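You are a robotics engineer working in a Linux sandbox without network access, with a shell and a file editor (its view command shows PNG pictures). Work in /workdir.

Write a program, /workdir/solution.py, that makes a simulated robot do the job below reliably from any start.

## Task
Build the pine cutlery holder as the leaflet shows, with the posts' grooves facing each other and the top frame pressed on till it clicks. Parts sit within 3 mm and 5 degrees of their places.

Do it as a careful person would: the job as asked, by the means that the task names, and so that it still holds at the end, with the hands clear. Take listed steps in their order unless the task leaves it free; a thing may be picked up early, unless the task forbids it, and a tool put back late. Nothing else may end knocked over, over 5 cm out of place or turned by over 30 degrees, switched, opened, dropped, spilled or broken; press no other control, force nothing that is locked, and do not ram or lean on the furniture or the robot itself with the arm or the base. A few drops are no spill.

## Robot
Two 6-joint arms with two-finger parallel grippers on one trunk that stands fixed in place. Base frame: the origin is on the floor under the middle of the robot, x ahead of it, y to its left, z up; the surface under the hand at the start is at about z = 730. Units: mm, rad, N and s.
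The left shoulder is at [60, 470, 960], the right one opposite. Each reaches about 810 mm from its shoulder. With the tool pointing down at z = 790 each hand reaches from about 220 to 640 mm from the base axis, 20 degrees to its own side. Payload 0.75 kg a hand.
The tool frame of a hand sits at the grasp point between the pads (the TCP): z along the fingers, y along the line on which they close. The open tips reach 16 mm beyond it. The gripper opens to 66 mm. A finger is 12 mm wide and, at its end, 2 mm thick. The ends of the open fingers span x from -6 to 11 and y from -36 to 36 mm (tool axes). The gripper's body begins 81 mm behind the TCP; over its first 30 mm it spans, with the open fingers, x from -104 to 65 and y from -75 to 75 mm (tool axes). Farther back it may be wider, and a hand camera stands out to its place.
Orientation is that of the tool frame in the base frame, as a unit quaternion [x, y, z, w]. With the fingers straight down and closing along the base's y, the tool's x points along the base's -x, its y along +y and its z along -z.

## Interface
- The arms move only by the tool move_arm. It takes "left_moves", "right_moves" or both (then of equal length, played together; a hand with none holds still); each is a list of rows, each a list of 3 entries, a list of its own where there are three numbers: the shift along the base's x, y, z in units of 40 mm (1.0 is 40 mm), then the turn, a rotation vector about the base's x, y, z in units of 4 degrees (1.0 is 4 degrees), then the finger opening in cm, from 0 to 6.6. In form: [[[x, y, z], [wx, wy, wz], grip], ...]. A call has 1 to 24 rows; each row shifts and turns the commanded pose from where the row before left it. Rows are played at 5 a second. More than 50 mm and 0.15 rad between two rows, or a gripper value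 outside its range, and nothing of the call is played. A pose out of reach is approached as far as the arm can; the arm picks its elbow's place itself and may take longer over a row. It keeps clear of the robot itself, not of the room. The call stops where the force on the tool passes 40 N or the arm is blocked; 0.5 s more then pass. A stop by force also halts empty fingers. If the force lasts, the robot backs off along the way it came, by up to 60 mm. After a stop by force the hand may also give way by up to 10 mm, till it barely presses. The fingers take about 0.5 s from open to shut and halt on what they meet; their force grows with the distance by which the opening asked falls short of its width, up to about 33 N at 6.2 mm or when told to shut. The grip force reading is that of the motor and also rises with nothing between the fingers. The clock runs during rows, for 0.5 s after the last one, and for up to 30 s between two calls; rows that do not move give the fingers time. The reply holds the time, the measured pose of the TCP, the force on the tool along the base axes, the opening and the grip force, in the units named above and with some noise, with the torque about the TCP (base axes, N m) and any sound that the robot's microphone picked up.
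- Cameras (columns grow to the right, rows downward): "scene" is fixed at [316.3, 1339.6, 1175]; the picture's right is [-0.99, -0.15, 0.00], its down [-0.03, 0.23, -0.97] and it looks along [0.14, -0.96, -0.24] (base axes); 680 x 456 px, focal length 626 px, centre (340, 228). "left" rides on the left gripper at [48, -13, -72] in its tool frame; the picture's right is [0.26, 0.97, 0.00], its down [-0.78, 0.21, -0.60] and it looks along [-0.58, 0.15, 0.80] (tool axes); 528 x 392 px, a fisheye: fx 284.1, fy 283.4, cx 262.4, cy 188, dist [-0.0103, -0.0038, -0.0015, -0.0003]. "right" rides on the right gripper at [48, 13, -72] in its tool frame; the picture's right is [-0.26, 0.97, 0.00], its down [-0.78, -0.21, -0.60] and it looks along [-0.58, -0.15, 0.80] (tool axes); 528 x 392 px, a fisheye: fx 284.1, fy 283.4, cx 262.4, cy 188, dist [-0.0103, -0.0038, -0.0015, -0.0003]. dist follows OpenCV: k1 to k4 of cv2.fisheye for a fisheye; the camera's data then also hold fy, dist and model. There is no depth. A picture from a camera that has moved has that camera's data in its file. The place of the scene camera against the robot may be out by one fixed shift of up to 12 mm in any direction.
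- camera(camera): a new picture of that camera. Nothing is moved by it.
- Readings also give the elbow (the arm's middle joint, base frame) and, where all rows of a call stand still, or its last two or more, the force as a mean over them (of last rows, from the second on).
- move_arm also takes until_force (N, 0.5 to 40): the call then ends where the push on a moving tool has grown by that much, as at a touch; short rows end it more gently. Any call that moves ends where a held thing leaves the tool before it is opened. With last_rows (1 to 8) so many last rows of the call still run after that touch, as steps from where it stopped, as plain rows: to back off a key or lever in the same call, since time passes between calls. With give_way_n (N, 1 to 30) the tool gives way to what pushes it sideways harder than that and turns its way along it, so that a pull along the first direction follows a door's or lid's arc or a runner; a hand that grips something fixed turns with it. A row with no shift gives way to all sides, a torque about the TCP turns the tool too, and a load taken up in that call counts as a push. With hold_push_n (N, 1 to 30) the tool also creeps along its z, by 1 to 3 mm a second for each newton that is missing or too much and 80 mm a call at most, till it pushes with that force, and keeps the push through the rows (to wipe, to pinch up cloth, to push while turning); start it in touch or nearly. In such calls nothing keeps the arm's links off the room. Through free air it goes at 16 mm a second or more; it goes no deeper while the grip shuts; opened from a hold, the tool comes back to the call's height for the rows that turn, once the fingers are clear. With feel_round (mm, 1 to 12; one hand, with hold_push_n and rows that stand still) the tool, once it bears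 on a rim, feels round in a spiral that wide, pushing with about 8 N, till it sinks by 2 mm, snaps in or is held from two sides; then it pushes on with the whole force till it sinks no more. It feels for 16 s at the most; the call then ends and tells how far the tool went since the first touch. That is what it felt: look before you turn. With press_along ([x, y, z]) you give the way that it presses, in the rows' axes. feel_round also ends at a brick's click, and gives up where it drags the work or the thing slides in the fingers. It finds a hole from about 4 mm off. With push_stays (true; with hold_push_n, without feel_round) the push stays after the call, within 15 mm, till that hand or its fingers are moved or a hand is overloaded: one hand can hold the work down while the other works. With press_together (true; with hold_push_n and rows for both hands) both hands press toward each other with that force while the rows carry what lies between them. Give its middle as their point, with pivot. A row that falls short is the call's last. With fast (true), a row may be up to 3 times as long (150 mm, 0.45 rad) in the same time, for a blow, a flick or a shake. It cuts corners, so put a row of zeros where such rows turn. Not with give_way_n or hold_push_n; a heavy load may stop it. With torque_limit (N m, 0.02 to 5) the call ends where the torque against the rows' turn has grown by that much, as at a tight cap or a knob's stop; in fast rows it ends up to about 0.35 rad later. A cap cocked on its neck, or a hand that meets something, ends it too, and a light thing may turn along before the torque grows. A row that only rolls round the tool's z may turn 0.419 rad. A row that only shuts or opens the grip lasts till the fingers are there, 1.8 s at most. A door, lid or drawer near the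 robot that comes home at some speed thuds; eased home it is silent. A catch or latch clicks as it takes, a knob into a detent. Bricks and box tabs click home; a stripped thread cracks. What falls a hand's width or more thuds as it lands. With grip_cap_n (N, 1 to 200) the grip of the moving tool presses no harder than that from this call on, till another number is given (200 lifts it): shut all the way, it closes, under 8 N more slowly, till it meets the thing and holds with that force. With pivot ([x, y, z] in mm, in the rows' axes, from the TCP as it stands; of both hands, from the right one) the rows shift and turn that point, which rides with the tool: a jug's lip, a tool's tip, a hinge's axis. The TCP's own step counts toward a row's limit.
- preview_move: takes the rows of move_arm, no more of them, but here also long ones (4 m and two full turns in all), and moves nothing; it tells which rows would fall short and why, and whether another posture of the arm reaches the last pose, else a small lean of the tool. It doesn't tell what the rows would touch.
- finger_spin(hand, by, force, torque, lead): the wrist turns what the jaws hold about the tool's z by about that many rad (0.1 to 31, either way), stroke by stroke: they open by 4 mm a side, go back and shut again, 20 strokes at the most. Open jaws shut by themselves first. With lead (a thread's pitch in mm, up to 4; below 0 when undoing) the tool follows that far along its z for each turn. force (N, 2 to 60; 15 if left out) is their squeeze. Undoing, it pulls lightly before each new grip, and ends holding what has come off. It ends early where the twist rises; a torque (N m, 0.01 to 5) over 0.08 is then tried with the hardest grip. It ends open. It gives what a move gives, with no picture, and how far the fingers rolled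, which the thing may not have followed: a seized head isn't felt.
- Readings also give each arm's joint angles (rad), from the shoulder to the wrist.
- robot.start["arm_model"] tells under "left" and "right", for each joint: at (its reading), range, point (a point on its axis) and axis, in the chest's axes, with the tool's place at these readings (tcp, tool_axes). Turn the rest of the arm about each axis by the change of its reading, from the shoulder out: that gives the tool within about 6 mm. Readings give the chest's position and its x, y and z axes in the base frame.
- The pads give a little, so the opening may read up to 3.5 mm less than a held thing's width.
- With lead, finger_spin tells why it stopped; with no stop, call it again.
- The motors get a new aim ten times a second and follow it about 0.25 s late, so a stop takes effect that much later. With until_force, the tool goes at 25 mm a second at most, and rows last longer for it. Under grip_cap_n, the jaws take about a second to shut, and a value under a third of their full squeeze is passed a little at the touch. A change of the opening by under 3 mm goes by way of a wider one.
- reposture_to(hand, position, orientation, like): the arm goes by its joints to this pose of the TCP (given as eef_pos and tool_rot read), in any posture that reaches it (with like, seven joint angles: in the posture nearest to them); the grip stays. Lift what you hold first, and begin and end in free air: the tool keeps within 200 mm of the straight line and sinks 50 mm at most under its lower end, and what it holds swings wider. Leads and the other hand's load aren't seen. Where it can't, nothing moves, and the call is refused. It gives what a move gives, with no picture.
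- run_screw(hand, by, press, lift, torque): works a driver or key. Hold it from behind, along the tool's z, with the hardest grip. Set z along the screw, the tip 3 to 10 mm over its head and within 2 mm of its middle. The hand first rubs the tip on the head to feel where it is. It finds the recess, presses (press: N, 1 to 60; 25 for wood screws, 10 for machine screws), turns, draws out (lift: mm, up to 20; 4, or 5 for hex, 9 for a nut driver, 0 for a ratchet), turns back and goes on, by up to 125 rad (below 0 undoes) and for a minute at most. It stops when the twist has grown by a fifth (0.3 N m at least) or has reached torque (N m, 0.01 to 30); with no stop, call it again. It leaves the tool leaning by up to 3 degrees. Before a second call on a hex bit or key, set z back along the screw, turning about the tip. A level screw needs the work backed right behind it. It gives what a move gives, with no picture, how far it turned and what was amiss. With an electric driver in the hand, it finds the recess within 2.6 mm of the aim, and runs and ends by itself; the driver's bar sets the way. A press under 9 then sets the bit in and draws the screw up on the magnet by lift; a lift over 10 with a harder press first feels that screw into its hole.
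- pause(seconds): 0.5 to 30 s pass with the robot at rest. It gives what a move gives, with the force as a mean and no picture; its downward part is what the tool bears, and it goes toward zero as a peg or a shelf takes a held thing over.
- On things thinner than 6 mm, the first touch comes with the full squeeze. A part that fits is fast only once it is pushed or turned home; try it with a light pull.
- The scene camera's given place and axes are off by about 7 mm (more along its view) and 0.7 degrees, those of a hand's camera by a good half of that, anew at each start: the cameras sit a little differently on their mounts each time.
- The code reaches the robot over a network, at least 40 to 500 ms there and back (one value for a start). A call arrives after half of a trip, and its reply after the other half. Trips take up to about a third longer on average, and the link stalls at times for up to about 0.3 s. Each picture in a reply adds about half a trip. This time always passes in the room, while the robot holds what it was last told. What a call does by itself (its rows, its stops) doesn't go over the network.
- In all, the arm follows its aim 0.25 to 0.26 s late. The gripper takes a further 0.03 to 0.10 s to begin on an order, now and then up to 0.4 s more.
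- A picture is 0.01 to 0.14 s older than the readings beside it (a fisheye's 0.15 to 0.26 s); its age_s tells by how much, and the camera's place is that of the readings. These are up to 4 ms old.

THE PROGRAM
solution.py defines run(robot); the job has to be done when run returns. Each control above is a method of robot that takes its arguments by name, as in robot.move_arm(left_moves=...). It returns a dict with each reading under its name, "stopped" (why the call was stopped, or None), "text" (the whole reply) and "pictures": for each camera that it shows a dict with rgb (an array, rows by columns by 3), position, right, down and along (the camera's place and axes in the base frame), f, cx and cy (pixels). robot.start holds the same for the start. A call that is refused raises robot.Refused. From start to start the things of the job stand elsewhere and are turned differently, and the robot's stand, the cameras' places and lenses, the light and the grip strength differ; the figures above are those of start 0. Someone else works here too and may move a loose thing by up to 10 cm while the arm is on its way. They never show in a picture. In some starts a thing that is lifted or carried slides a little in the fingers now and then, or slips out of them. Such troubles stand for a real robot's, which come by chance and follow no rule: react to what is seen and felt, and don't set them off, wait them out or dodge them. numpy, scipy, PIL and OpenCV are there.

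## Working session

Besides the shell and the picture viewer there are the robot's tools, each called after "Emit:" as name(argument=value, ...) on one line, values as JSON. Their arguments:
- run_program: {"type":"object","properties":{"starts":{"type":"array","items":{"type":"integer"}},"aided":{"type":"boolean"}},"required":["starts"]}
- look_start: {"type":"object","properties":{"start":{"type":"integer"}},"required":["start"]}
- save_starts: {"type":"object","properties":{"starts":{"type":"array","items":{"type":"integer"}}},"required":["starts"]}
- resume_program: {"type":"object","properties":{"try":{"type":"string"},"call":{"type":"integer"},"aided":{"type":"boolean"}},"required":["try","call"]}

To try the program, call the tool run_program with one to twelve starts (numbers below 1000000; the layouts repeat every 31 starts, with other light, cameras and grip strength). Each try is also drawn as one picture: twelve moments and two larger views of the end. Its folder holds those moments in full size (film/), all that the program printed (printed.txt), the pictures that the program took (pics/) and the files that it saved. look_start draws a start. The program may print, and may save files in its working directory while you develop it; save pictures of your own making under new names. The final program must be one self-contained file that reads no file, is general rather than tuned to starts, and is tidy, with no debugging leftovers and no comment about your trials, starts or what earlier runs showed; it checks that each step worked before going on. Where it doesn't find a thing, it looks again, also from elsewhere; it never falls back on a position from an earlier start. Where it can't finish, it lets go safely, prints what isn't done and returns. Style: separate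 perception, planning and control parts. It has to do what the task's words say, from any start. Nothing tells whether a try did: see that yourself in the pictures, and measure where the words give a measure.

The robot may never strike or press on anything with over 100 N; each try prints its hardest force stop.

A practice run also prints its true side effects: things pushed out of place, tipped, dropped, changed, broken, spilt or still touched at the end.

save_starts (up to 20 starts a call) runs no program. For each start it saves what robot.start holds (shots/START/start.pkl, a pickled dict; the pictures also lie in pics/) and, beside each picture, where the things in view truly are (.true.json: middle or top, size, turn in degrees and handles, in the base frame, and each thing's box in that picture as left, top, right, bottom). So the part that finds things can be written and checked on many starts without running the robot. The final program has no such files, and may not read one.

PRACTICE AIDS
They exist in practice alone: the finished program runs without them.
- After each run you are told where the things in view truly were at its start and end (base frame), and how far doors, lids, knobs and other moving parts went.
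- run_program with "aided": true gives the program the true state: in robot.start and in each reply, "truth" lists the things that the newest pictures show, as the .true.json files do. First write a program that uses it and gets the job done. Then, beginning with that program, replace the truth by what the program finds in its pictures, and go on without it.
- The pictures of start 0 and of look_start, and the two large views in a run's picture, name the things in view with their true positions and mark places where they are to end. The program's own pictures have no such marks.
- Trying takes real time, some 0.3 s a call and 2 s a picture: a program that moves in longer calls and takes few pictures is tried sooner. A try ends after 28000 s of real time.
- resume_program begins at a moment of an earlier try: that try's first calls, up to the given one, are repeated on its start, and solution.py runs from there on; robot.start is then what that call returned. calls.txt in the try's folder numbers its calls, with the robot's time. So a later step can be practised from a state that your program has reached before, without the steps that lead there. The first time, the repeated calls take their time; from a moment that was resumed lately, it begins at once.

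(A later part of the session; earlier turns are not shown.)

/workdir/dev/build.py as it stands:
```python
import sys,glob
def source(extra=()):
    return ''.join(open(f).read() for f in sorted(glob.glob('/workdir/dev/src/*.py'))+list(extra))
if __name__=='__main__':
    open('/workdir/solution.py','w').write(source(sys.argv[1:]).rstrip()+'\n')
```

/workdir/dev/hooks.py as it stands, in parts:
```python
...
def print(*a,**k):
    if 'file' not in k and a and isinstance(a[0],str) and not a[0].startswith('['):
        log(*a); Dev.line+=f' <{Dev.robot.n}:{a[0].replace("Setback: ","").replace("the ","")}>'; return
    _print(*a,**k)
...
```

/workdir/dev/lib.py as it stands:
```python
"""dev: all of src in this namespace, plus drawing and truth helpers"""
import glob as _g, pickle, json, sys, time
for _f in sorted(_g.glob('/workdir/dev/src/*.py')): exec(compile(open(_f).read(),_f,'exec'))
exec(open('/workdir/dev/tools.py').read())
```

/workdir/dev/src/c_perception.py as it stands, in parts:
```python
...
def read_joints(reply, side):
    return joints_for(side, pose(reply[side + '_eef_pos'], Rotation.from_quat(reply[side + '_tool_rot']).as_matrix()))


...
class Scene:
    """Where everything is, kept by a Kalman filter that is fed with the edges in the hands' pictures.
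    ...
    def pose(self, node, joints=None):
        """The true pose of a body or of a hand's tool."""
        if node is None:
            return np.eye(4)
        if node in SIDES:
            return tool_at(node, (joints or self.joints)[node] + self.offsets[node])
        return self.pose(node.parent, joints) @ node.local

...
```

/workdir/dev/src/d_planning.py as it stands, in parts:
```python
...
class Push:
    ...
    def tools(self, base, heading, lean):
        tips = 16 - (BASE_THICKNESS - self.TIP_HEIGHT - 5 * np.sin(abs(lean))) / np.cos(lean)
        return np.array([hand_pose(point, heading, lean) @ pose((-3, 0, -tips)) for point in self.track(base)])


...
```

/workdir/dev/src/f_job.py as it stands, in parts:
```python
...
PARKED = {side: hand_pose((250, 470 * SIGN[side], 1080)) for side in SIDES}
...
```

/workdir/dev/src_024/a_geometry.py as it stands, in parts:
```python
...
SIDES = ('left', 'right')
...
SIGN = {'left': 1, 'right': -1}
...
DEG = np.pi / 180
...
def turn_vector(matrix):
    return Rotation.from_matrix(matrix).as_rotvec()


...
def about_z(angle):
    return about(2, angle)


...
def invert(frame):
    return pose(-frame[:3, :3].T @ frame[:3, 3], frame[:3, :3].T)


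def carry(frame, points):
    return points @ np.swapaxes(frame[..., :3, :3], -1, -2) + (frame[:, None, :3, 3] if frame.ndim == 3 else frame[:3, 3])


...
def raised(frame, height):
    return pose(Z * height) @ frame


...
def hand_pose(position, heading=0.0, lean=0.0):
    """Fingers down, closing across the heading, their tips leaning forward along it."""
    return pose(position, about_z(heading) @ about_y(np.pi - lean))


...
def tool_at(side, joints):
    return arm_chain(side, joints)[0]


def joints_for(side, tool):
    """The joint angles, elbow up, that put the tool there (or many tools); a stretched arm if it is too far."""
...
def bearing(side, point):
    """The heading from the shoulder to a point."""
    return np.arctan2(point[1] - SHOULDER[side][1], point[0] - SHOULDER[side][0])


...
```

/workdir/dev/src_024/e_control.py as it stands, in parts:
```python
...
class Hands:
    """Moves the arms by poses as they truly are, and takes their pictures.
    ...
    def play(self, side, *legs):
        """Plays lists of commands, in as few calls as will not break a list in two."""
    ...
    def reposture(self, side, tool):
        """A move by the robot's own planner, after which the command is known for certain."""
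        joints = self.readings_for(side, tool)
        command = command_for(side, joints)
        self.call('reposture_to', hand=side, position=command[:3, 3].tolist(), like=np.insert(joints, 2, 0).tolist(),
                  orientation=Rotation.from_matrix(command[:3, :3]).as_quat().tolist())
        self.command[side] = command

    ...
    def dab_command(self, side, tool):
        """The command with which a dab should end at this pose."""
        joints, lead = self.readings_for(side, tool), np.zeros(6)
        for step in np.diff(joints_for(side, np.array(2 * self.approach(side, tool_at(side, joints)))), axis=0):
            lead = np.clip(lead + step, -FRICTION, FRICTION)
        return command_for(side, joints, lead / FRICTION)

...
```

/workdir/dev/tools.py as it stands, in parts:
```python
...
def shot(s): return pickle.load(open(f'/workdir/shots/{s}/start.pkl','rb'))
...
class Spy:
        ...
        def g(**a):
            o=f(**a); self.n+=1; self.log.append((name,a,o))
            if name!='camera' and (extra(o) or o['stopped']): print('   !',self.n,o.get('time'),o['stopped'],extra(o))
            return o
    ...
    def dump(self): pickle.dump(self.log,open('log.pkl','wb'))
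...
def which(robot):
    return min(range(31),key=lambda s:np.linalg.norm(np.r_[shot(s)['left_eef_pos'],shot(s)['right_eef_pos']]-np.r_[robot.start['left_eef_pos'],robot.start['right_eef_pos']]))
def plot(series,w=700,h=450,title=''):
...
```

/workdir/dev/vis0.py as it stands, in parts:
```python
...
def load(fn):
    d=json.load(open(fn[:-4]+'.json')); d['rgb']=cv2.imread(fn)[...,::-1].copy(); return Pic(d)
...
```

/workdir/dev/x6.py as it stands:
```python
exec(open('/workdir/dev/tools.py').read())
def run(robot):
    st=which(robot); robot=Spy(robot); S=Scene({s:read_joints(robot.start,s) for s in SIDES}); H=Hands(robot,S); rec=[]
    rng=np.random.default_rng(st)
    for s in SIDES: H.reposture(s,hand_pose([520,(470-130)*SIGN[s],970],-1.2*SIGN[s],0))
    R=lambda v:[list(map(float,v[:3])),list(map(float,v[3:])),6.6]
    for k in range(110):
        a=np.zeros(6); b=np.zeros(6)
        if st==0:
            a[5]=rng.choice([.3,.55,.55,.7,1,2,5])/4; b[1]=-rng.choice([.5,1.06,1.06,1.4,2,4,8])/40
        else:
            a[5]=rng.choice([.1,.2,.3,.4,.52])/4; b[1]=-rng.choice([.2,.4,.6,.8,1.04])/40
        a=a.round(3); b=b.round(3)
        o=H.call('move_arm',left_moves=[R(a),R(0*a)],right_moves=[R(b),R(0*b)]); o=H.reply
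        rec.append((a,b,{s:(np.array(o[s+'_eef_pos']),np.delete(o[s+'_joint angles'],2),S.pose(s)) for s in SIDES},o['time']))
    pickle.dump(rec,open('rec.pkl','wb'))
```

```bash
cd /workdir; python - <<'EOF'
import pickle,numpy as np
np.set_printoptions(suppress=True,precision=2,linewidth=220)
o=pickle.load(open('runs/027_start0/x8.pkl','rb'))
for name in 'ABC':
  for tag in ('cur','slow','plain','oscz'):
    J=np.array([x[3] for x in o if x[:2]==(name,tag)]); t=np.array([x[4] for x in o if x[:2]==(name,tag)])
    if name=='B' or tag=='cur':
        print(name,tag,'t',t); print(((J-J.mean(0))*1e3).T.round(1))
for name in 'ABC':
  for tag in ('cur+1','cur+3','one+1','one+3'):
    d=np.array([o[k][2]-o[k-1][2] for k in range(len(o)) if o[k][:2]==(name,tag)])
    print(name,tag,d[:,:3].round(1).tolist())
EOF
```

```text
A cur t [ 8.3 12.3 15.9 20.  23.6 27.6 31.2 35.2 38.8]
[[ 1.7  0.6 -0.7 -1.1 -0.2 -1.3 -0.7  1.8 -0.1]
 [-0.7 -2.   1.6  0.5 -3.   2.5 -1.5  2.5  0. ]
 [ 2.8  1.6 -2.5  1.   2.9 -4.3  3.5 -5.7  0.7]
 [-2.9 -0.3  0.8  0.5  0.   0.5  0.5  0.5  0.5]
 [-3.4  0.3 -1.8  0.2 -4.5  3.5 -0.3  4.9  1. ]
 [ 5.   3.5 -0.6 -1.  -1.8 -1.1 -0.5 -1.7 -1.8]]
B cur t [249.9 253.9 257.6 261.6 265.2 269.2 272.8 276.9 280.5]
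[[ 1.1  1.1 -0.8 -0.7 -3.9  1.   3.3  0.5 -1.6]
 [ 4.1  0.4 -0.6 -1.5 -2.3  0.2  0.9 -3.8  2.5]
 [-8.7  1.4 -0.9  4.1  7.  -3.  -0.8  5.7 -4.8]
 [ 2.5 -3.1  0.7 -2.7  2.   1.2 -6.3  0.5  5.3]
 [ 6.1 -2.   4.1 -5.7 -6.7  7.3 -2.2 -4.1  3.2]
 [-1.8 -1.8 -0.4  2.8 -2.  -0.6  6.1  0.2 -2.7]]
B slow t [286.  290.2 294.3 298.4 302.5 306.6 310.7 314.8 318.9]
[[ 0.5 -1.9  2.2  1.7  0.5 -2.1 -2.6  1.1  0.6]
 [ 4.4  0.1  1.1 -1.5 -0.6 -0.6 -0.2 -2.  -0.6]
 [-7.5  3.7 -3.7  4.9 -2.3  0.8  0.4  3.9 -0.2]
 [ 0.4  2.5 -2.3 -2.1  0.7  1.5  3.9 -2.2 -2.4]
 [ 1.2 -3.9  3.5 -2.5  2.9 -0.4 -1.1 -1.1  1.4]
 [-2.8 -5.9  2.5  2.  -0.2 -1.1 -2.5  3.3  4.8]]
B plain t [383.5 385.4 387.3 389.1 391.1 393.  394.9 396.8 398.7]
[[ 1.1  0.4  0.2 -0.2 -0.  -0.2 -0.5 -0.  -0.7]
 [-1.6 -0.2 -0.1 -1.  -0.5  1.1 -0.3  1.3  1.4]
 [ 0.7 -3.5  8.7  6.5 -2.3 -1.3  4.7 -5.2 -8.3]
 [ 1.1 -0.4 -0.3  1.1 -0.2 -0.4  0.8 -1.4 -0.3]
 [ 1.   0.2 -3.1 -2.7 -0.7  1.1 -1.8  3.   3.2]
 [ 0.9  0.7 -1.4 -2.3  0.3  0.2 -0.6  0.6  1.5]]
B oscz t [403.7 408.6 413.5 418.5 423.4 428.4 433.3 438.2 443.1]
[[ 0.8  0.6  0.1  0.3  0.2  0.  -0.6 -0.9 -0.6]
 [-4.9 -0.3 -0.3  1.   0.8  2.8  0.4  0.   0.5]
 [ 3.8 -0.4 -4.2  1.2  2.  -2.3  0.4  4.4 -5. ]
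 [ 0.4 -0.7  0.8 -1.  -0.9 -0.8  0.8  1.5 -0.1]
 [-3.6 -1.4 -0.3  0.4 -0.2  2.1 -1.2  1.8  2.3]
 [ 0.3  0.5 -0.6  1.1  1.   0.7 -1.2 -0.9 -0.9]]
C cur t [491.3 495.3 498.9 502.9 506.6 510.6 514.2 518.2 521.9]
[[ -2.3   2.2   2.   -0.6   0.1  -0.9  -1.1  -0.4   1. ]
 [  1.2  -1.   -1.9   2.9   0.6   4.4  -3.9  -2.2  -0.1]
 [ -3.2  -1.3   8.   -4.1  -3.4  -9.3   5.6   7.3   0.4]
 [  6.9  -3.6  -9.6   5.2  -0.4   0.5  -2.    5.   -2.1]
 [  3.3   4.   -6.1  -0.2   1.2   6.   -2.6  -6.5   0.8]
 [-11.8   1.3  11.8  -7.1   4.1   0.5   3.8  -6.8   4.1]]
A cur+1 [[0.5, 0.4, -6.6], [0.6, -0.2, -5.4], [0.4, -0.1, -5.5], [0.4, 0.4, -5.9]]
A cur+3 [[-0.1, 0.2, -5.7], [-1.1, -0.2, -6.8], [0.8, -0.2, -6.7], [0.1, -0.0, -5.2], [0.8, 0.1, -5.5]]
A one+1 [[-0.8, -0.0, -6.5], [0.5, -0.2, -7.2], [0.6, 0.0, -5.8], [0.3, -0.1, -6.4]]
A one+3 [[-1.0, 0.1, -7.1], [0.4, 0.1, -7.1], [1.0, 0.1, -6.5], [0.6, 0.1, -7.0], [-0.3, 0.7, -8.7]]
B cur+1 [[0.3, 0.0, -6.0], [-0.5, 0.0, -6.4], [1.1, 0.1, -5.1], [0.9, 0.1, -5.9]]
B cur+3 [[0.5, 1.0, -6.0], [1.1, 0.2, -6.1], [0.9, -0.1, -5.8], [-0.2, -0.1, -6.1], [-0.3, 0.1, -6.7]]
B one+1 [[0.2, -0.3, -5.5], [0.6, 1.0, -6.1], [0.2, 0.0, -6.3], [1.5, 0.0, -5.2]]
B one+3 [[0.9, -0.1, -4.7], [0.8, -0.0, -6.7], [-1.4, 0.1, -7.4], [-0.6, -0.1, -6.0], [-1.3, -0.3, -6.8]]
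C cur+1 [[-0.9, 0.2, -6.7], [-0.0, 0.3, -5.7], [-0.6, -0.0, -6.0], [-0.1, 0.1, -5.7]]
C cur+3 [[0.1, -0.1, -6.1], [0.7, -0.3, -4.5], [-0.7, 0.1, -6.5], [-0.0, 0.0, -6.8], [-0.2, 0.2, -6.1]]
C one+1 [[0.2, -0.1, -6.3], [-0.1, 0.1, -6.1], [0.1, -0.2, -5.4], [0.4, -0.1, -5.8]]
C one+3 [[-0.9, 0.2, -5.8], [-0.2, 0.2, -6.9], [0.4, 0.1, -4.9], [-0.6, 0.1, -6.0], [0.3, -0.3, -6.3]]
```

```bash
cd /workdir; cat > dev/x8.py <<'EOF'
exec(open('/workdir/dev/tools.py').read())
def run(robot):
    S=Scene({s:read_joints(robot.start,s) for s in SIDES}); H=Hands(robot,S); out=[]
    for side in sorted(SIDES, key=lambda side: -SIGN[side]*S.pose(side)[1,3]): H.reposture(side,PARKED[side])
    side='left'
    for name,p,lean in (('B',(470,10,940),25),):
        T=hand_pose(p,bearing(side,np.array(p)),lean*DEG); footl=invert(T)[:3,:3]@(-80*Z)
        H.reposture(side,T); R=about_z(bearing(side,np.array(p))); q0=joints_for(side,H.command[side])
        def rec(tag):
            t=S.pose(side); e=R.T@(carry(t,footl)-carry(T,footl)); out.append((name,tag,np.r_[e,R.T@turn_vector(t[:3,:3]@T[:3,:3].T)/DEG],S.joints[side].copy(),H.reply['time'],joints_for(side,H.command[side])))
        q=q0.copy()
        for j,step,n in ((0,.0012,22),(0,-.0012,18),(2,.002,22),(1,.002,22),(4,.002,16),(3,.002,16)):
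            for k in range(n):
                q[j]+=step; H.play(side,[tool_at(side,q)]); rec((j,step))
            v=np.array([o[3] for o in out[-n:]]); c=np.array([o[5] for o in out[-n:]])
            print(j,'cmd',((c[:,j]-q0[j])*1e3).round(1).tolist()); print('  q',((v[:,j]-q0[j])*1e3).round(1).tolist()); print('  others ptp',(np.ptp(v,axis=0)*1e3).round(1))
    pickle.dump(out,open('x8.pkl','wb'))
EOF
python dev/build.py dev/x8.py
```

```text
(no output)
```

Emit:
run_program(starts=[0])

```text
start 0: the program ran to its end; ended at 112 s after 119 calls; force stops 0; side effects: none; picture: runs/028_start0/film.png
truly, at the start (base frame, mm): pine base middle [480.0, 100.0, 740.0], turned 98.0 degrees; corner post middle [395.0, 462.0, 793.0], turned 0.0 degrees; corner post middle [394.0, 396.0, 793.0], turned -90.0 degrees; corner post middle [394.0, 330.0, 793.0], turned 180.0 degrees; corner post middle [393.0, 264.0, 793.0], turned 0.0 degrees; wide panel middle [477.0, 362.0, 782.0], turned 90.0 degrees; wide panel middle [562.0, 361.0, 782.0], turned 90.0 degrees; narrow panel middle [370.0, -128.0, 782.0], turned -86.0 degrees; narrow panel middle [455.0, -122.0, 782.0], turned -86.0 degrees; narrow panel middle [539.0, -117.0, 782.0], turned -86.0 degrees; top frame middle [369.0, -272.0, 752.0], turned -107.0 degrees; post board middle [479.0, 362.0, 743.0], turned -90.0 degrees; panel board middle [459.0, -197.0, 743.0], turned -86.0 degrees
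truly, at the end (base frame, mm): pine base middle [480.0, 100.0, 740.0], turned 98.0 degrees; corner post middle [395.0, 462.0, 793.0], turned 0.0 degrees; corner post middle [394.0, 396.0, 793.0], turned -90.0 degrees; corner post middle [394.0, 330.0, 793.0], turned 180.0 degrees; corner post middle [393.0, 264.0, 793.0], turned 0.0 degrees; wide panel middle [477.0, 362.0, 782.0], turned 90.0 degrees; wide panel middle [562.0, 361.0, 782.0], turned 90.0 degrees; narrow panel middle [370.0, -128.0, 782.0], turned -86.0 degrees; narrow panel middle [455.0, -122.0, 782.0], turned -86.0 degrees; narrow panel middle [539.0, -117.0, 782.0], turned -86.0 degrees; top frame middle [369.0, -272.0, 752.0], turned -107.0 degrees; panel board middle [459.0, -197.0, 743.0], turned -86.0 degrees; silver sachet middle [687.0, 98.0, 733.0]; cup middle [714.0, -67.0, 767.0], turned -86.0 degrees; saucer middle [713.0, -50.0, 741.0], turned -90.0 degrees; post board middle [479.0, 362.0, 743.0], turned -90.0 degrees
0 cmd [1.2, 2.4, 3.6, 4.8, 6.0, 7.2, 8.4, 9.6, 10.8, 12.0, 13.2, 14.4, 15.6, 16.8, 18.0, 19.2, 20.4, 21.6, 22.8, 24.0, 25.2, 26.4]
  q [1.2, 0.9, 1.0, 1.1, 1.7, 2.6, 4.3, 6.1, 6.4, 8.9, 11.2, 11.4, 12.7, 13.4, 15.7, 15.8, 18.1, 17.4, 18.1, 21.2, 20.8, 22.7]
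  others ptp [21.8  2.4 15.4  6.  24.7  6.3]
0 cmd [25.2, 24.0, 22.8, 21.6, 20.4, 19.2, 18.0, 16.8, 15.6, 14.4, 13.2, 12.0, 10.8, 9.6, 8.4, 7.2, 6.0, 4.8]
  q [23.0, 23.1, 23.1, 23.2, 23.1, 23.1, 22.9, 22.4, 22.4, 21.6, 19.1, 18.6, 16.6, 15.7, 16.1, 14.9, 13.1, 9.9]
  others ptp [13.3  2.4  8.5  7.  15.2  5.2]
2 cmd [1.8, 3.9, 6.0, 8.1, 10.0, 12.0, 14.1, 16.0, 18.0, 19.9, 22.1, 24.1, 26.2, 28.1, 30.1, 32.0, 33.9, 35.8, 38.2, 40.1, 42.0, 44.0]
  q [12.7, 14.8, 12.0, 15.4, 16.2, 16.5, 26.8, 25.1, 25.4, 30.6, 31.5, 33.2, 31.1, 32.2, 35.2, 35.2, 39.2, 45.7, 48.1, 47.4, 47.6, 49.4]
  others ptp [ 2.7  2.1 37.4  8.4 10.9  5.1]
1 cmd [2.0, 4.0, 5.9, 8.1, 10.1, 12.0, 14.0, 16.0, 18.1, 19.9, 22.0, 24.0, 26.1, 27.9, 30.1, 32.0, 34.0, 36.1, 37.9, 39.9, 42.0, 44.0]
  q [18.6, 16.8, 16.9, 17.3, 18.0, 22.7, 22.6, 23.3, 28.2, 28.9, 35.6, 36.1, 35.3, 43.3, 46.2, 47.7, 46.2, 46.9, 48.5, 49.8, 56.0, 55.6]
  others ptp [ 1.4 39.2  7.3  8.1 15.   4.7]
4 cmd [2.0, 4.0, 6.0, 7.9, 9.9, 12.0, 13.9, 16.0, 18.0, 20.0, 21.9, 24.1, 26.0, 28.1, 29.9, 32.0]
  q [5.7, 5.5, 7.4, 8.8, 8.8, 9.7, 11.0, 22.7, 26.0, 26.5, 24.9, 23.1, 22.8, 43.4, 43.9, 41.1]
  others ptp [ 1.5  7.3  9.5  7.9 38.5  6.3]
3 cmd [2.0, 4.0, 6.0, 8.0, 10.0, 11.9, 14.0, 16.0, 18.0, 20.0, 22.0, 24.0, 26.0, 28.1, 30.0, 32.0]
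  q [7.9, 8.9, 8.1, 11.8, 11.4, 11.4, 11.4, 14.9, 20.0, 24.6, 24.2, 24.2, 24.3, 31.8, 31.8, 31.8]
  others ptp [ 1.4  4.1  6.9 23.9  7.   5.7]
```

```bash
cd /workdir; python - <<'EOF'
import pickle,numpy as np
np.set_printoptions(suppress=True,precision=1,linewidth=250)
o=pickle.load(open('runs/028_start0/x8.pkl','rb'))
J=np.array([x[3] for x in o]); C=np.array([x[5] for x in o]); E=np.array([x[2] for x in o]); t=np.array([x[4] for x in o])
print(np.c_[t,(J-C)*1e3,E[:,:3]][:48])
L=pickle.load(open('runs/026_start174/log.pkl','rb'))
# consecutive camera calls: do the joints wander at rest?
for n in range(440,470):
    name,a,r=L[n]
    if name=='camera': print({k:v for k,v in r.items() if 'right_eef' in k or k=='time'},L[n-1][2]['right_eef_pos']); 
EOF
```

```text
[[  6.9  -0.   14.   12.   -0.5   6.7  -0.7  -0.7  -0.6   4.3]
 [  7.8  -1.6  13.1  13.4   1.5   0.8   0.2   0.5  -0.9   4.8]
 [  8.7  -2.6  13.6  13.    1.4   0.8   0.4   0.6  -1.    4.7]
 [  9.6  -3.7  13.3  13.4   1.3   0.6   0.6   0.5  -1.1   4.7]
 [ 10.5  -4.4  13.4  13.7   1.1   0.3   1.2   0.5  -1.3   4.6]
 [ 11.4  -4.6  14.5  12.1  -0.6  -3.    0.    1.8  -1.5   4.8]
 [ 12.3  -4.1  13.6  14.1  -1.5  -4.1   1.9   1.6  -2.3   4.7]
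 [ 13.2  -3.5  14.5  15.9  -1.   -4.9   1.8   1.1  -3.6   3.5]
 [ 14.2  -4.4  13.8  17.4  -1.1  -5.7   2.1   1.   -3.7   3.4]
 [ 15.   -3.1  12.8  19.   -1.7  -6.5   2.1   0.8  -5.1   3.5]
 [ 15.9  -1.9  13.2  19.   -2.4  -6.6   2.8   0.8  -6.4   3.3]
 [ 16.8  -3.   12.9  19.7  -2.5  -7.1   3.    0.7  -6.5   3.2]
 [ 17.7  -2.8  13.2  19.5  -3.2  -7.3   4.6   0.8  -7.2   3.1]
 [ 18.6  -3.4  13.6  19.3  -4.5  -9.2   5.7   1.3  -7.3   3.1]
 [ 19.5  -2.3  13.   22.7  -2.4 -12.9   2.7   1.2  -9.2   2.5]
 [ 20.5  -3.4  12.6  23.7  -2.5 -13.5   2.8   1.2  -9.3   2.4]
 [ 21.4  -2.3  12.5  23.8  -3.1 -13.3   3.4   1.1 -10.5   2.4]
 [ 22.3  -4.3  14.5  16.2   0.1   7.    0.6  -2.1 -10.7   2.4]
 [ 23.2  -4.7  14.3  11.   -1.8  10.4   3.9  -1.5 -10.8   4.2]
 [ 24.   -2.8  13.2  12.5  -2.1   9.9   2.5  -1.7 -12.6   4.3]
 [ 24.9  -4.4  14.1  10.5   0.1  10.2   1.4  -1.3 -12.9   4.5]
 [ 25.9  -3.7  15.    8.4  -0.1  11.3   0.6  -1.1 -14.    4.7]
 [ 26.8  -2.2  14.9   8.4  -0.3  11.3   1.   -1.1 -14.1   4.7]
 [ 27.6  -0.9  15.9   6.7  -0.4  12.    1.1  -0.9 -14.2   4.7]
 [ 28.6   0.3  15.    8.8  -0.9   9.3  -0.6  -0.7 -14.    4.7]
 [ 29.4   1.6  15.9   6.8  -0.9  10.3  -0.6  -0.4 -14.1   4.8]
 [ 30.4   2.6  16.2   6.3  -0.8  10.6  -0.7  -0.4 -14.    4.8]
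 [ 31.3   3.8  16.3   6.5  -0.8  10.3  -0.7  -0.4 -14.    4.7]
 [ 32.2   4.9  16.8   6.   -0.8  10.3  -0.8  -0.3 -13.9   4.6]
 [ 33.1   5.6  16.3   7.3  -2.2   5.5  -1.7   0.6 -13.2   4.8]
 [ 34.    6.9  16.2   7.8  -2.2   5.1  -1.7   0.6 -13.2   4.7]
 [ 34.9   7.2  16.4   9.   -2.5   3.9   0.3   0.6 -12.7   4.2]
 [ 35.9   5.9  15.9  10.7  -1.7   2.6  -0.6   0.5 -11.3   4. ]
 [ 36.8   6.6  15.8  11.2  -1.4   2.2  -1.2   0.5 -11.    3.9]
 [ 37.7   5.8  16.3  10.8  -4.2   1.3   0.5   0.8  -9.2   3.8]
 [ 38.8   6.1  16.6  10.6  -3.8   1.1  -0.5   0.8  -8.7   3.7]
 [ 39.7   7.8  16.7  10.6  -6.5   1.7   2.6   0.7  -8.4   3.6]
 [ 40.6   7.7  15.4  14.8  -7.3  -3.2   3.5   0.9  -7.5   3.2]
 [ 41.5   7.   17.5  11.5  -6.4  -1.9   1.3   1.3  -6.5   3.1]
 [ 42.4   5.1  16.   14.5  -2.2  -0.3   2.3   0.2  -5.7   2.7]
 [ 43.4   4.5  16.9  10.8  -0.9   2.3   1.2  -0.1  -5.5   2.6]
 [ 44.2   3.9  16.   10.8   0.1  -1.6   2.2   0.4  -5.5   2.7]
 [ 45.2   4.   17.6   5.9  -0.   -0.3   2.3   0.8  -5.5   2.7]
 [ 46.1   4.2  16.1   7.3   0.2   2.4   0.6  -0.8  -5.6   2.1]
 [ 47.    4.1  15.8   6.3   0.2   1.7   0.4  -0.9  -5.5   2. ]
 [ 47.9   4.1  15.8   4.4   0.3   1.5   0.4  -0.9  -5.5   1.9]
 [ 48.8   4.   16.4  12.8   1.2  -7.6  -0.1  -1.6  -5.7  -1.6]
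 [ 49.7   3.   16.9   9.    6.3   2.9  -1.9  -3.9  -6.3  -2.1]]
{} [404.9, 102.2, 919.7]
{} [403.6, 102.9, 919.7]
{} [404.5, 102.2, 918.6]
{} [403.7, 101.3, 913.4]
{} [403.8, 101.3, 913.0]
{} [404.4, 102.3, 912.8]
{} [404.2, 100.9, 927.8]
{} [404.6, 101.0, 918.0]
{} [404.2, 100.4, 915.4]
{} [404.2, 100.8, 912.7]
{} [404.1, 100.2, 906.3]
{} [404.4, 100.7, 897.4]
```

```bash
cd /workdir; cat > dev/x8.py <<'EOF'
exec(open('/workdir/dev/tools.py').read())
def run(robot):
    S=Scene({s:read_joints(robot.start,s) for s in SIDES}); H=Hands(robot,S); out=[]
    first=abs(robot.start['left_eef_pos'][0]-372.2)<1
    for side in sorted(SIDES, key=lambda side: -SIGN[side]*S.pose(side)[1,3]): H.reposture(side,PARKED[side])
    side='left'
    for name,p,lean,sw in ((('B',(470,10,940),25,0),) if first else (('A',(420,130,960),5,70),)):
        T=hand_pose(p,bearing(side,np.array(p))+sw*DEG,lean*DEG); footl=invert(T)[:3,:3]@(-80*Z)
        H.reposture(side,raised(T,40)); cmd=H.dab_command(side,T); R=about_z(bearing(side,np.array(p)))
        def rec(tag):
            t=S.pose(side); e=R.T@(carry(t,footl)-carry(T,footl)); out.append((name,tag,np.r_[e,R.T@turn_vector(t[:3,:3]@T[:3,:3].T)/DEG],S.joints[side].copy(),H.reply['time']))
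        def at(r,t,z,yaw=0): return pose(cmd[:3,3]+R@(r,t,z),about_z(yaw*DEG)@cmd[:3,:3])
        lin=lambda n:np.linspace(1,0,n+1)[1:]
        V={'plainslow':[at(0,0,26)]*2+[at(0,0,26*s) for s in lin(10)],
           'plainshort':[at(0,0,18)]*2+[at(0,0,18*s) for s in lin(6)],
           'diag':[at(0,0,26),at(0,-9,26)]+[at(0,-9*max(0,2*s-1),26*s) for s in lin(10)],
           'diagall':[at(0,0,26),at(0,-9,26)]+[at(0,-9*s,26*s) for s in lin(10)],
           'diagrad':[at(0,0,26),at(-12,-9,26,1.2)]+[at(-12*max(0,2*s-1),-9*max(0,2*s-1),26*s,1.2*max(0,2*s-1)) for s in lin(10)],
           'veryslow':[at(0,0,26),at(0,-9,26)]+[at(0,-9*max(0,2*s-1),26*s) for s in lin(20)],
           'easeout':[at(0,0,26),at(0,-9,26)]+[at(0,-9*max(0,2*s-1)**2,26*s*s) for s in lin(10)],
           'hold':[at(0,0,26),at(0,-9,26)]+[at(0,-9*max(0,2*s-1),26*s) for s in lin(6)]+[cmd]*6}
        for tag,rows in V.items():
            for k in range(15):
                H.play(side,rows); rec(tag)
            v=np.array([o[2] for o in out if o[:2]==(name,tag)])[1:]; J=np.array([o[3] for o in out if o[:2]==(name,tag)])[1:]
            print(name,tag,'mean',v.mean(0).round(1),'sd',v.std(0).round(2),'J',(J.std(0)*1e3).round(1))
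    pickle.dump(out,open('x8.pkl','wb'))
EOF
python dev/build.py dev/x8.py
```

```text
(no output)
```

Emit:
run_program(starts=[0,1])

```text
start 0: the program ran to its end; ended at 403 s after 123 calls; force stops 0; side effects: none; picture: runs/029_start0/film.png
truly, at the start (base frame, mm): pine base middle [480.0, 100.0, 740.0], turned 98.0 degrees; corner post middle [395.0, 462.0, 793.0], turned 0.0 degrees; corner post middle [394.0, 396.0, 793.0], turned -90.0 degrees; corner post middle [394.0, 330.0, 793.0], turned 180.0 degrees; corner post middle [393.0, 264.0, 793.0], turned 0.0 degrees; wide panel middle [477.0, 362.0, 782.0], turned 90.0 degrees; wide panel middle [562.0, 361.0, 782.0], turned 90.0 degrees; narrow panel middle [370.0, -128.0, 782.0], turned -86.0 degrees; narrow panel middle [455.0, -122.0, 782.0], turned -86.0 degrees; narrow panel middle [539.0, -117.0, 782.0], turned -86.0 degrees; top frame middle [369.0, -272.0, 752.0], turned -107.0 degrees; post board middle [479.0, 362.0, 743.0], turned -90.0 degrees; panel board middle [459.0, -197.0, 743.0], turned -86.0 degrees
truly, at the end (base frame, mm): pine base middle [480.0, 100.0, 740.0], turned 98.0 degrees; corner post middle [395.0, 462.0, 793.0], turned 0.0 degrees; corner post middle [394.0, 396.0, 793.0], turned -90.0 degrees; corner post middle [394.0, 330.0, 793.0], turned 180.0 degrees; corner post middle [393.0, 264.0, 793.0], turned 0.0 degrees; wide panel middle [477.0, 362.0, 782.0], turned 90.0 degrees; wide panel middle [562.0, 361.0, 782.0], turned 90.0 degrees; narrow panel middle [370.0, -128.0, 782.0], turned -86.0 degrees; narrow panel middle [455.0, -122.0, 782.0], turned -86.0 degrees; narrow panel middle [539.0, -117.0, 782.0], turned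 -86.0 degrees; top frame middle [369.0, -272.0, 752.0], turned -107.0 degrees; panel board middle [459.0, -197.0, 743.0], turned -86.0 degrees; cup middle [714.0, -67.0, 767.0], turned -86.0 degrees; silver sachet middle [687.0, 98.0, 733.0]; saucer middle [713.0, -50.0, 741.0], turned -90.0 degrees; post board middle [479.0, 362.0, 743.0], turned -90.0 degrees
B plainslow mean [-0.1  0.6 -0.8 -0.1  0.1 -0.1] sd [0.76 0.51 1.37 0.03 0.14 0.04] J [0.8 1.2 4.3 0.7 2.6 0.8]
B plainshort mean [-0.2  1.4 -2.  -0.1  0.1 -0.1] sd [0.46 0.14 0.61 0.02 0.09 0.03] J [0.3 0.8 2.9 0.5 2.2 0.7]
B diag mean [ 0.5  0.4 -1.1 -0.1  0.1 -0.1] sd [0.7  0.47 1.4  0.03 0.1  0.06] J [0.8 1.2 5.6 0.9 3.7 1.3]
B diagall mean [ 1.6  1.  -0.3 -0.1 -0.  -0.1] sd [0.68 0.47 1.21 0.02 0.13 0.03] J [0.9 1.3 3.9 0.7 2.1 1. ]
B diagrad mean [ 2.7  2.7  1.5 -0.  -0.1  0. ] sd [0.42 0.62 0.58 0.11 0.08 0.14] J [1.5 2.5 4.8 2.9 3.7 4. ]
B veryslow mean [ 3.4  3.8 -0.2 -0.1  0.1 -0.1] sd [0.56 0.4  0.8  0.02 0.06 0.05] J [0.7 2.3 5.2 0.6 3.1 1.1]
B easeout mean [ 5.1  4.4 -0.4 -0.1  0.2 -0. ] sd [0.81 0.34 0.86 0.04 0.1  0.06] J [0.7 3.  6.3 1.  3.2 1.2]
B hold mean [ 5.1  4.1 -3.  -0.1  0.4 -0. ] sd [0.83 0.65 1.51 0.03 0.18 0.06] J [1.1 0.9 3.8 0.8 1.9 0.9]

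start 1: the program ran to its end; ended at 386 s after 123 calls; force stops 0; side effects: none; picture: runs/029_start1/film.png
truly, at the start (base frame, mm): pine base middle [470.0, -154.0, 740.0], turned 118.0 degrees; corner post middle [376.0, 247.0, 793.0], turned 0.0 degrees; corner post middle [376.0, 181.0, 793.0], turned -90.0 degrees; corner post middle [377.0, 115.0, 793.0], turned -180.0 degrees; corner post middle [377.0, 49.0, 793.0], turned 0.0 degrees; wide panel middle [459.0, 148.0, 782.0], turned 90.0 degrees; wide panel middle [544.0, 148.0, 782.0], turned 90.0 degrees; narrow panel middle [366.0, -357.0, 782.0], turned -93.0 degrees; narrow panel middle [451.0, -361.0, 782.0], turned -93.0 degrees; narrow panel middle [536.0, -365.0, 782.0], turned -93.0 degrees; top frame middle [360.0, -480.0, 752.0], turned -94.0 degrees; post board middle [462.0, 148.0, 743.0], turned -90.0 degrees; panel board middle [447.0, -436.0, 743.0], turned -93.0 degrees; silver sachet middle [687.0, -102.0, 733.0]
truly, at the end (base frame, mm): pine base middle [470.0, -154.0, 740.0], turned 118.0 degrees; corner post middle [376.0, 247.0, 793.0], turned 0.0 degrees; corner post middle [376.0, 181.0, 793.0], turned -90.0 degrees; corner post middle [377.0, 115.0, 793.0], turned -180.0 degrees; corner post middle [377.0, 49.0, 793.0], turned 0.0 degrees; wide panel middle [459.0, 148.0, 782.0], turned 90.0 degrees; wide panel middle [544.0, 148.0, 782.0], turned 90.0 degrees; narrow panel middle [366.0, -357.0, 782.0], turned -93.0 degrees; narrow panel middle [451.0, -361.0, 782.0], turned -93.0 degrees; narrow panel middle [536.0, -365.0, 782.0], turned -93.0 degrees; top frame middle [360.0, -480.0, 752.0], turned -94.0 degrees; post board middle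 [462.0, 148.0, 743.0], turned -90.0 degrees; panel board middle [447.0, -436.0, 743.0], turned -93.0 degrees; cutlery holder leaflet middle [812.0, 82.0, 863.0], turned -78.0 degrees; silver sachet middle [687.0, -102.0, 733.0]
A plainslow mean [-0.4  0.6 -0.9 -0.1  0.2  0. ] sd [0.5  0.26 0.67 0.06 0.09 0.07] J [0.9 0.7 2.4 1.1 1.5 0.8]
A plainshort mean [-0.6  1.1 -1.8 -0.2  0.3  0.2] sd [0.25 0.11 0.41 0.03 0.05 0.06] J [0.4 0.6 1.9 0.5 1.6 1.2]
A diag mean [-2.3 -1.8 -3.5 -0.1  0.5  0.2] sd [0.72 0.46 0.75 0.04 0.11 0.04] J [1.1 0.7 3.1 0.7 1.2 1.4]
A diagall mean [-3.1 -5.5 -2.9 -0.2  0.4  0.3] sd [0.23 1.13 0.62 0.05 0.07 0.03] J [2.  1.1 1.8 0.8 1.4 1.8]
A diagrad mean [-1.1 -6.5  0.9 -0.  -0.1  0.4] sd [0.68 0.29 0.64 0.1  0.11 0.14] J [0.9 2.7 5.8 1.8 4.2 2.8]
A veryslow mean [-0.5 -9.5 -0.5 -0.2  0.1  0.3] sd [0.43 1.22 0.68 0.05 0.12 0.06] J [2.2 1.5 1.6 0.9 1.2 2.5]
A easeout mean [ -1.7 -12.   -2.6  -0.2   0.3   0.3] sd [0.48 0.39 0.58 0.04 0.09 0.  ] J [0.7 0.5 2.1 0.8 1.4 0.8]
A hold mean [ -3.9 -12.4  -4.7  -0.2   0.6   0.4] sd [0.53 0.23 0.57 0.06 0.05 0.07] J [0.6 1.4 3.8 1.  2.3 1.6]
```

```bash
cd /workdir; python - <<'EOF'
import pickle,numpy as np
np.set_printoptions(suppress=True,precision=1,linewidth=250)
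for r in ('029_start0','029_start1'):
    o=pickle.load(open(f'runs/{r}/x8.pkl','rb'))
    for tag in dict.fromkeys(x[1] for x in o):
        E=np.array([x[2] for x in o if x[1]==tag]); print(tag); print(E[:,:3].T)
EOF
```

```text
plainslow
[[-0.   0.3 -0.8 -1.1  0.8 -0.8 -0.4 -0.   1.5 -1.4 -0.5  0.5 -0.2 -0.5  0.4]
 [-0.7 -0.5 -0.3  0.1  0.4  0.5  0.8  0.7  0.8  0.9  0.8  0.9  1.1  1.2  1.3]
 [ 0.7  1.2 -0.8 -1.6  0.9 -2.5 -2.2 -1.   1.8 -3.3 -1.4 -0.4 -1.1 -0.8 -0.3]]
plainshort
[[-0.6 -0.6 -0.3 -0.1 -0.5 -0.4  0.9  0.4 -0.5 -0.7 -0.5 -0.5  0.3 -0.3  0.3]
 [ 1.   1.3  1.3  1.4  1.3  1.4  1.3  1.4  1.5  1.5  1.5  1.5  1.7  1.7  1.6]
 [-2.1 -2.8 -2.3 -1.8 -2.8 -2.  -0.6 -1.4 -2.5 -2.  -2.1 -2.6 -1.4 -2.2 -1.3]]
diag
[[-0.5  0.5 -0.4  0.4  0.   1.6  0.7 -1.1  0.2  0.2  0.5  0.6  1.1  1.8  0.5]
 [-0.7  0.  -0.1 -0.   0.6  1.2  0.6 -0.2  1.1 -0.2  0.3  0.6  0.1  0.8  0.7]
 [-2.3 -0.2 -2.7 -0.3 -1.8  0.5 -0.6 -5.  -1.6 -1.5 -1.1 -0.2 -0.4  0.7 -1.3]]
diagall
[[ 1.   1.9  0.7  1.8  1.2  0.9  0.3  1.4  2.6  2.9  1.8  2.2  1.5  1.1  1.6]
 [ 1.1  0.5  0.7  0.9  0.1  0.6  0.6  1.3  0.9  1.4  0.8  1.8  1.8  1.3  1.1]
 [-0.9  1.3 -1.1  0.6 -0.5 -0.8 -2.3 -0.8  1.   2.   0.2 -0.1 -1.3 -2.2 -0.8]]
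diagrad
[[2.7 2.8 2.4 2.3 3.  2.7 2.8 1.6 2.6 2.7 3.3 2.5 2.9 3.  3.2]
 [2.  2.8 1.8 2.5 2.1 2.5 3.1 2.4 2.2 2.3 2.7 3.  3.2 3.8 4. ]
 [1.7 2.1 1.5 2.7 1.8 1.6 2.  1.1 1.4 1.  0.9 1.1 0.8 0.6 2.1]]
veryslow
[[ 3.4  3.   2.4  2.8  3.5  2.8  3.9  3.3  3.8  3.5  3.5  4.   3.9  4.6  3.4]
 [ 3.4  3.   3.2  3.8  3.7  3.5  3.8  3.7  3.9  3.7  3.9  3.9  4.4  4.6  4.1]
 [ 1.3  0.2 -1.4 -0.5  0.6 -1.4  0.8 -0.4  0.7 -0.5 -0.1  0.3 -0.5  0.6 -1.7]]
easeout
[[ 4.   3.3  4.3  4.5  5.2  4.3  5.5  5.   5.7  5.3  5.   6.1  5.6  6.5  5.6]
 [ 3.7  4.5  3.8  4.2  3.9  4.7  4.2  4.2  4.4  4.2  4.2  4.1  4.8  4.9  4.8]
 [-1.  -1.9 -0.8 -0.4  0.7 -1.2  0.5 -0.3  0.8 -0.6 -0.8  0.4 -1.3  0.7 -1.4]]
hold
[[ 6.2  5.   5.   5.2  6.1  6.4  5.8  3.   5.1  5.2  4.7  5.9  4.2  4.5  5.2]
 [ 5.2  4.9  4.3  4.7  4.6  4.2  5.2  4.2  4.2  3.8  3.4  3.6  3.6  3.6  2.7]
 [-0.6 -2.3 -2.8 -3.  -1.1 -0.2 -1.9 -6.6 -3.2 -2.8 -4.5 -2.  -4.3 -4.  -3.1]]
plainslow
[[ 0.7 -0.7  0.4 -0.7 -0.3 -0.2 -0.9 -0.5 -0.6 -0.5  0.6 -0.2 -0.4 -1.5 -0.7]
 [-0.   0.1  0.3  0.3  0.5  0.5  0.5  0.6  0.6  0.7  1.   0.6  0.7  0.9  1.1]
 [ 1.4 -0.9  0.7 -0.8 -0.5 -0.6 -1.3 -0.7 -1.1 -0.9  0.  -1.1 -1.  -2.3 -1.5]]
plainshort
[[-0.6 -0.6 -0.6 -0.5 -0.6 -0.8  0.1 -1.  -0.5 -0.9 -0.9 -0.6 -0.9 -0.6 -0.6]
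 [ 1.2  1.2  1.2  1.2  1.2  1.3  1.2  1.   1.   1.1  1.1  1.   1.1  1.   1. ]
 [-1.2 -1.6 -1.8 -1.3 -1.9 -2.  -0.6 -1.9 -1.9 -2.  -1.7 -1.5 -2.2 -2.2 -2.1]]
diag
[[-0.6 -0.7 -1.  -2.3 -2.1 -2.8 -1.7 -2.1 -2.2 -2.2 -2.9 -2.8 -3.  -3.  -3.2]
 [-0.9 -0.9 -1.1 -1.6 -1.9 -1.3 -2.1 -1.7 -1.8 -1.9 -1.8 -1.8 -1.9 -2.2 -2.7]
 [-1.6 -1.7 -2.  -3.8 -3.3 -4.5 -3.2 -3.7 -3.9 -3.3 -3.9 -3.5 -3.9 -3.5 -4.3]]
diagall
[[-3.  -3.3 -3.4 -3.4 -2.9 -3.4 -3.3 -3.1 -2.7 -2.9 -3.  -2.7 -3.2 -3.3 -3.1]
 [-3.4 -3.6 -3.9 -4.3 -4.5 -4.9 -4.9 -4.9 -6.3 -6.2 -6.2 -6.7 -6.7 -6.7 -7. ]
 [-3.4 -3.9 -3.8 -3.5 -2.6 -3.6 -3.1 -2.7 -2.2 -2.  -2.6 -1.9 -2.5 -3.1 -2.7]]
diagrad
[[-3.2 -2.5 -1.6 -1.7 -1.5 -1.2 -1.3 -0.7 -1.  -1.8 -0.4 -0.3 -0.7 -0.5  0. ]
 [-6.3 -6.8 -6.  -6.1 -6.8 -6.6 -6.7 -6.6 -6.9 -6.4 -6.6 -6.4 -6.  -6.3 -6.4]
 [ 0.3 -0.2  0.9  0.4  0.7  1.1  0.9  0.5  1.4 -0.4  1.   1.   1.8  1.4  1.9]]
veryslow
[[ -0.7   0.2  -0.   -0.4  -1.1  -0.8  -0.4  -0.7  -0.2  -0.4  -0.8   0.   -0.5  -0.2  -1.4]
 [ -7.   -7.6  -7.4  -7.9  -8.6  -9.2  -8.9  -9.7  -9.8  -9.9 -10.2 -10.3 -10.6 -10.9 -11.7]
 [  0.2   1.1   0.2  -0.3  -1.   -0.7  -0.2  -1.2  -0.7  -0.9  -0.4   0.   -0.1  -0.5  -1.9]]
easeout
[[ -1.1  -0.9  -1.2  -1.2  -1.8  -1.2  -1.3  -2.3  -1.8  -1.9  -2.   -2.6  -1.9  -1.9  -2.2]
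 [-11.6 -11.3 -12.  -11.5 -11.4 -11.8 -11.9 -12.4 -11.8 -12.2 -11.9 -12.3 -12.1 -12.4 -12.7]
 [ -1.6  -1.3  -1.7  -2.4  -2.8  -2.3  -2.5  -3.5  -2.9  -2.7  -2.8  -3.6  -2.3  -2.5  -2.8]]
hold
[[ -3.2  -3.4  -3.1  -3.2  -3.7  -3.7  -4.   -3.5  -4.   -3.8  -4.6  -4.   -4.7  -4.6  -4.7]
 [-12.9 -12.5 -12.4 -12.9 -12.6 -12.6 -12.4 -12.2 -12.7 -12.3 -12.5 -12.  -12.1 -12.3 -12.2]
 [ -4.3  -4.3  -3.7  -4.1  -4.9  -5.2  -4.6  -3.8  -4.7  -4.8  -5.9  -4.7  -5.3  -5.   -4.8]]
```

```bash
cd /workdir/dev; cat > t36.py <<'EOF'
from lib import *
class Fake:
    def __init__(s,start): s.start=start; s.calls=[]
    def reposture_to(s,**a): return s.start
    def move_arm(s,**a): s.calls.append(a['left_moves']); return s.start
for n,r in ((0,'029_start0'),(1,'029_start1')):
    st=dict(shot(n)); st['text']=''; st['stopped']=None
    f=Fake(st); import os; os.chdir('/tmp'); g=dict(globals()); src=open('/workdir/dev/x8.py').read(); g['print']=lambda *a:None; exec(src,g); g['run'](f)
    o=pickle.load(open(f'/workdir/runs/{r}/x8.pkl','rb')); E=np.array([x[2] for x in o])
    p=(470,10,940) if n==0 else (420,130,960); R=about_z(bearing('left',np.array(p)))
    S=[np.array([row[0] for row in c])*40 for c in f.calls]
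    for name,q in (('0.1mm',.1),('0.4mm',.4),('0.2',.2),('0.5',.5),('1',1.)):
        for kind,fn in (('round',np.round),('trunc',np.trunc)):
            d=np.cumsum([(fn(s/q)*q-s).sum(0) for s in S],0)@R
            res=(E[:,:3]-d).reshape(8,15,3)[:,2:]
            print(r,name,kind,(res-res.mean(1,keepdims=True)).std((0,1)),res.mean(1).std(0))
EOF
python t36.py
```

```text
029_start0 0.1mm round [0.6  0.37 1.09] [0.14 0.64 1.23]
029_start0 0.1mm trunc [1.01 2.41 1.84] [ 2.74 17.74  9.43]
029_start0 0.4mm round [4.7  1.44 6.22] [14.8   8.38 45.92]
029_start0 0.4mm trunc [2.   6.02 7.14] [ 9.57 47.2  64.25]
029_start0 0.2 round [1.36 1.35 1.12] [7.91 8.03 0.97]
029_start0 0.2 trunc [2.34 3.61 3.29] [ 3.92 27.64 19.15]
029_start0 0.5 round [2.62 3.6  6.26] [ 8.53 18.66 22.47]
029_start0 0.5 trunc [ 3.08  4.38 10.03] [27.49 41.07 76.12]
029_start0 1 round [ 3.25  9.77 13.64] [12.3  36.21 58.11]
029_start0 1 trunc [ 6.75 15.15 19.67] [ 44.58 117.14 178.33]
029_start1 0.1mm round [0.35 0.26 0.56] [0.42 0.73 1.7 ]
029_start1 0.1mm trunc [0.71 1.16 1.64] [3.26 7.5  9.85]
029_start1 0.4mm round [2.79 2.27 6.19] [10.6  15.55 46.27]
029_start1 0.4mm trunc [2.5  5.61 7.13] [ 9.34 37.54 64.7 ]
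029_start1 0.2 round [0.61 0.68 0.7 ] [3.76 4.1  1.37]
029_start1 0.2 trunc [1.58 1.77 3.2 ] [ 9.76 11.02 19.54]
029_start1 0.5 round [2.23 3.02 6.15] [ 5.16 22.33 22.29]
029_start1 0.5 trunc [ 2.33  4.39 10.05] [ 5.41 29.53 76.53]
029_start1 1 round [ 3.13 10.39 13.62] [11.04 61.8  57.91]
029_start1 1 trunc [ 2.12 15.87 19.71] [ 13.08 118.32 178.74]
```

```bash
cd /workdir/dev; cat >> t36.py <<'EOF'
    d=np.cumsum([(np.round(s/.1)*.1-s).sum(0) for s in S],0)@R
    res=(E[:,:3]-d).reshape(8,15,3)[:,1:]
    for tag,x in zip(dict.fromkeys(x[1] for x in o),res): print('##',tag,x.mean(0),x.std(0))
EOF
python t36.py | grep '##'
```

```text
## plainslow [-0.15  0.61 -0.78] [0.76 0.51 1.37]
## plainshort [-0.18  1.45 -1.95] [0.46 0.14 0.61]
## diag [-0.09 -0.24 -1.07] [0.65 0.48 1.4 ]
## diagall [ 0.   -0.76 -0.3 ] [0.67 0.34 1.21]
## diagrad [ 0.14 -0.13  1.52] [0.41 0.45 0.58]
## veryslow [-0.11 -0.19 -0.2 ] [0.41 0.21 0.8 ]
## easeout [-0.06 -0.18 -0.36] [0.47 0.33 0.86]
## hold [-0.44  0.11 -2.94] [0.81 0.43 1.51]
## plainslow [-0.47  0.64 -0.86] [0.5  0.26 0.67]
## plainshort [-0.67  1.15 -1.76] [0.25 0.11 0.41]
## diag [-1.08 -0.56 -3.46] [0.4  0.34 0.75]
## diagall [-0.91 -1.01 -2.87] [0.25 0.28 0.62]
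## diagrad [-0.01 -0.1   0.89] [0.36 0.29 0.64]
## veryslow [-0.25 -0.68 -0.47] [0.42 0.25 0.68]
## easeout [-0.84 -0.77 -2.58] [0.32 0.25 0.58]
## hold [-1.38 -0.79 -4.7 ] [0.25 0.22 0.57]
```

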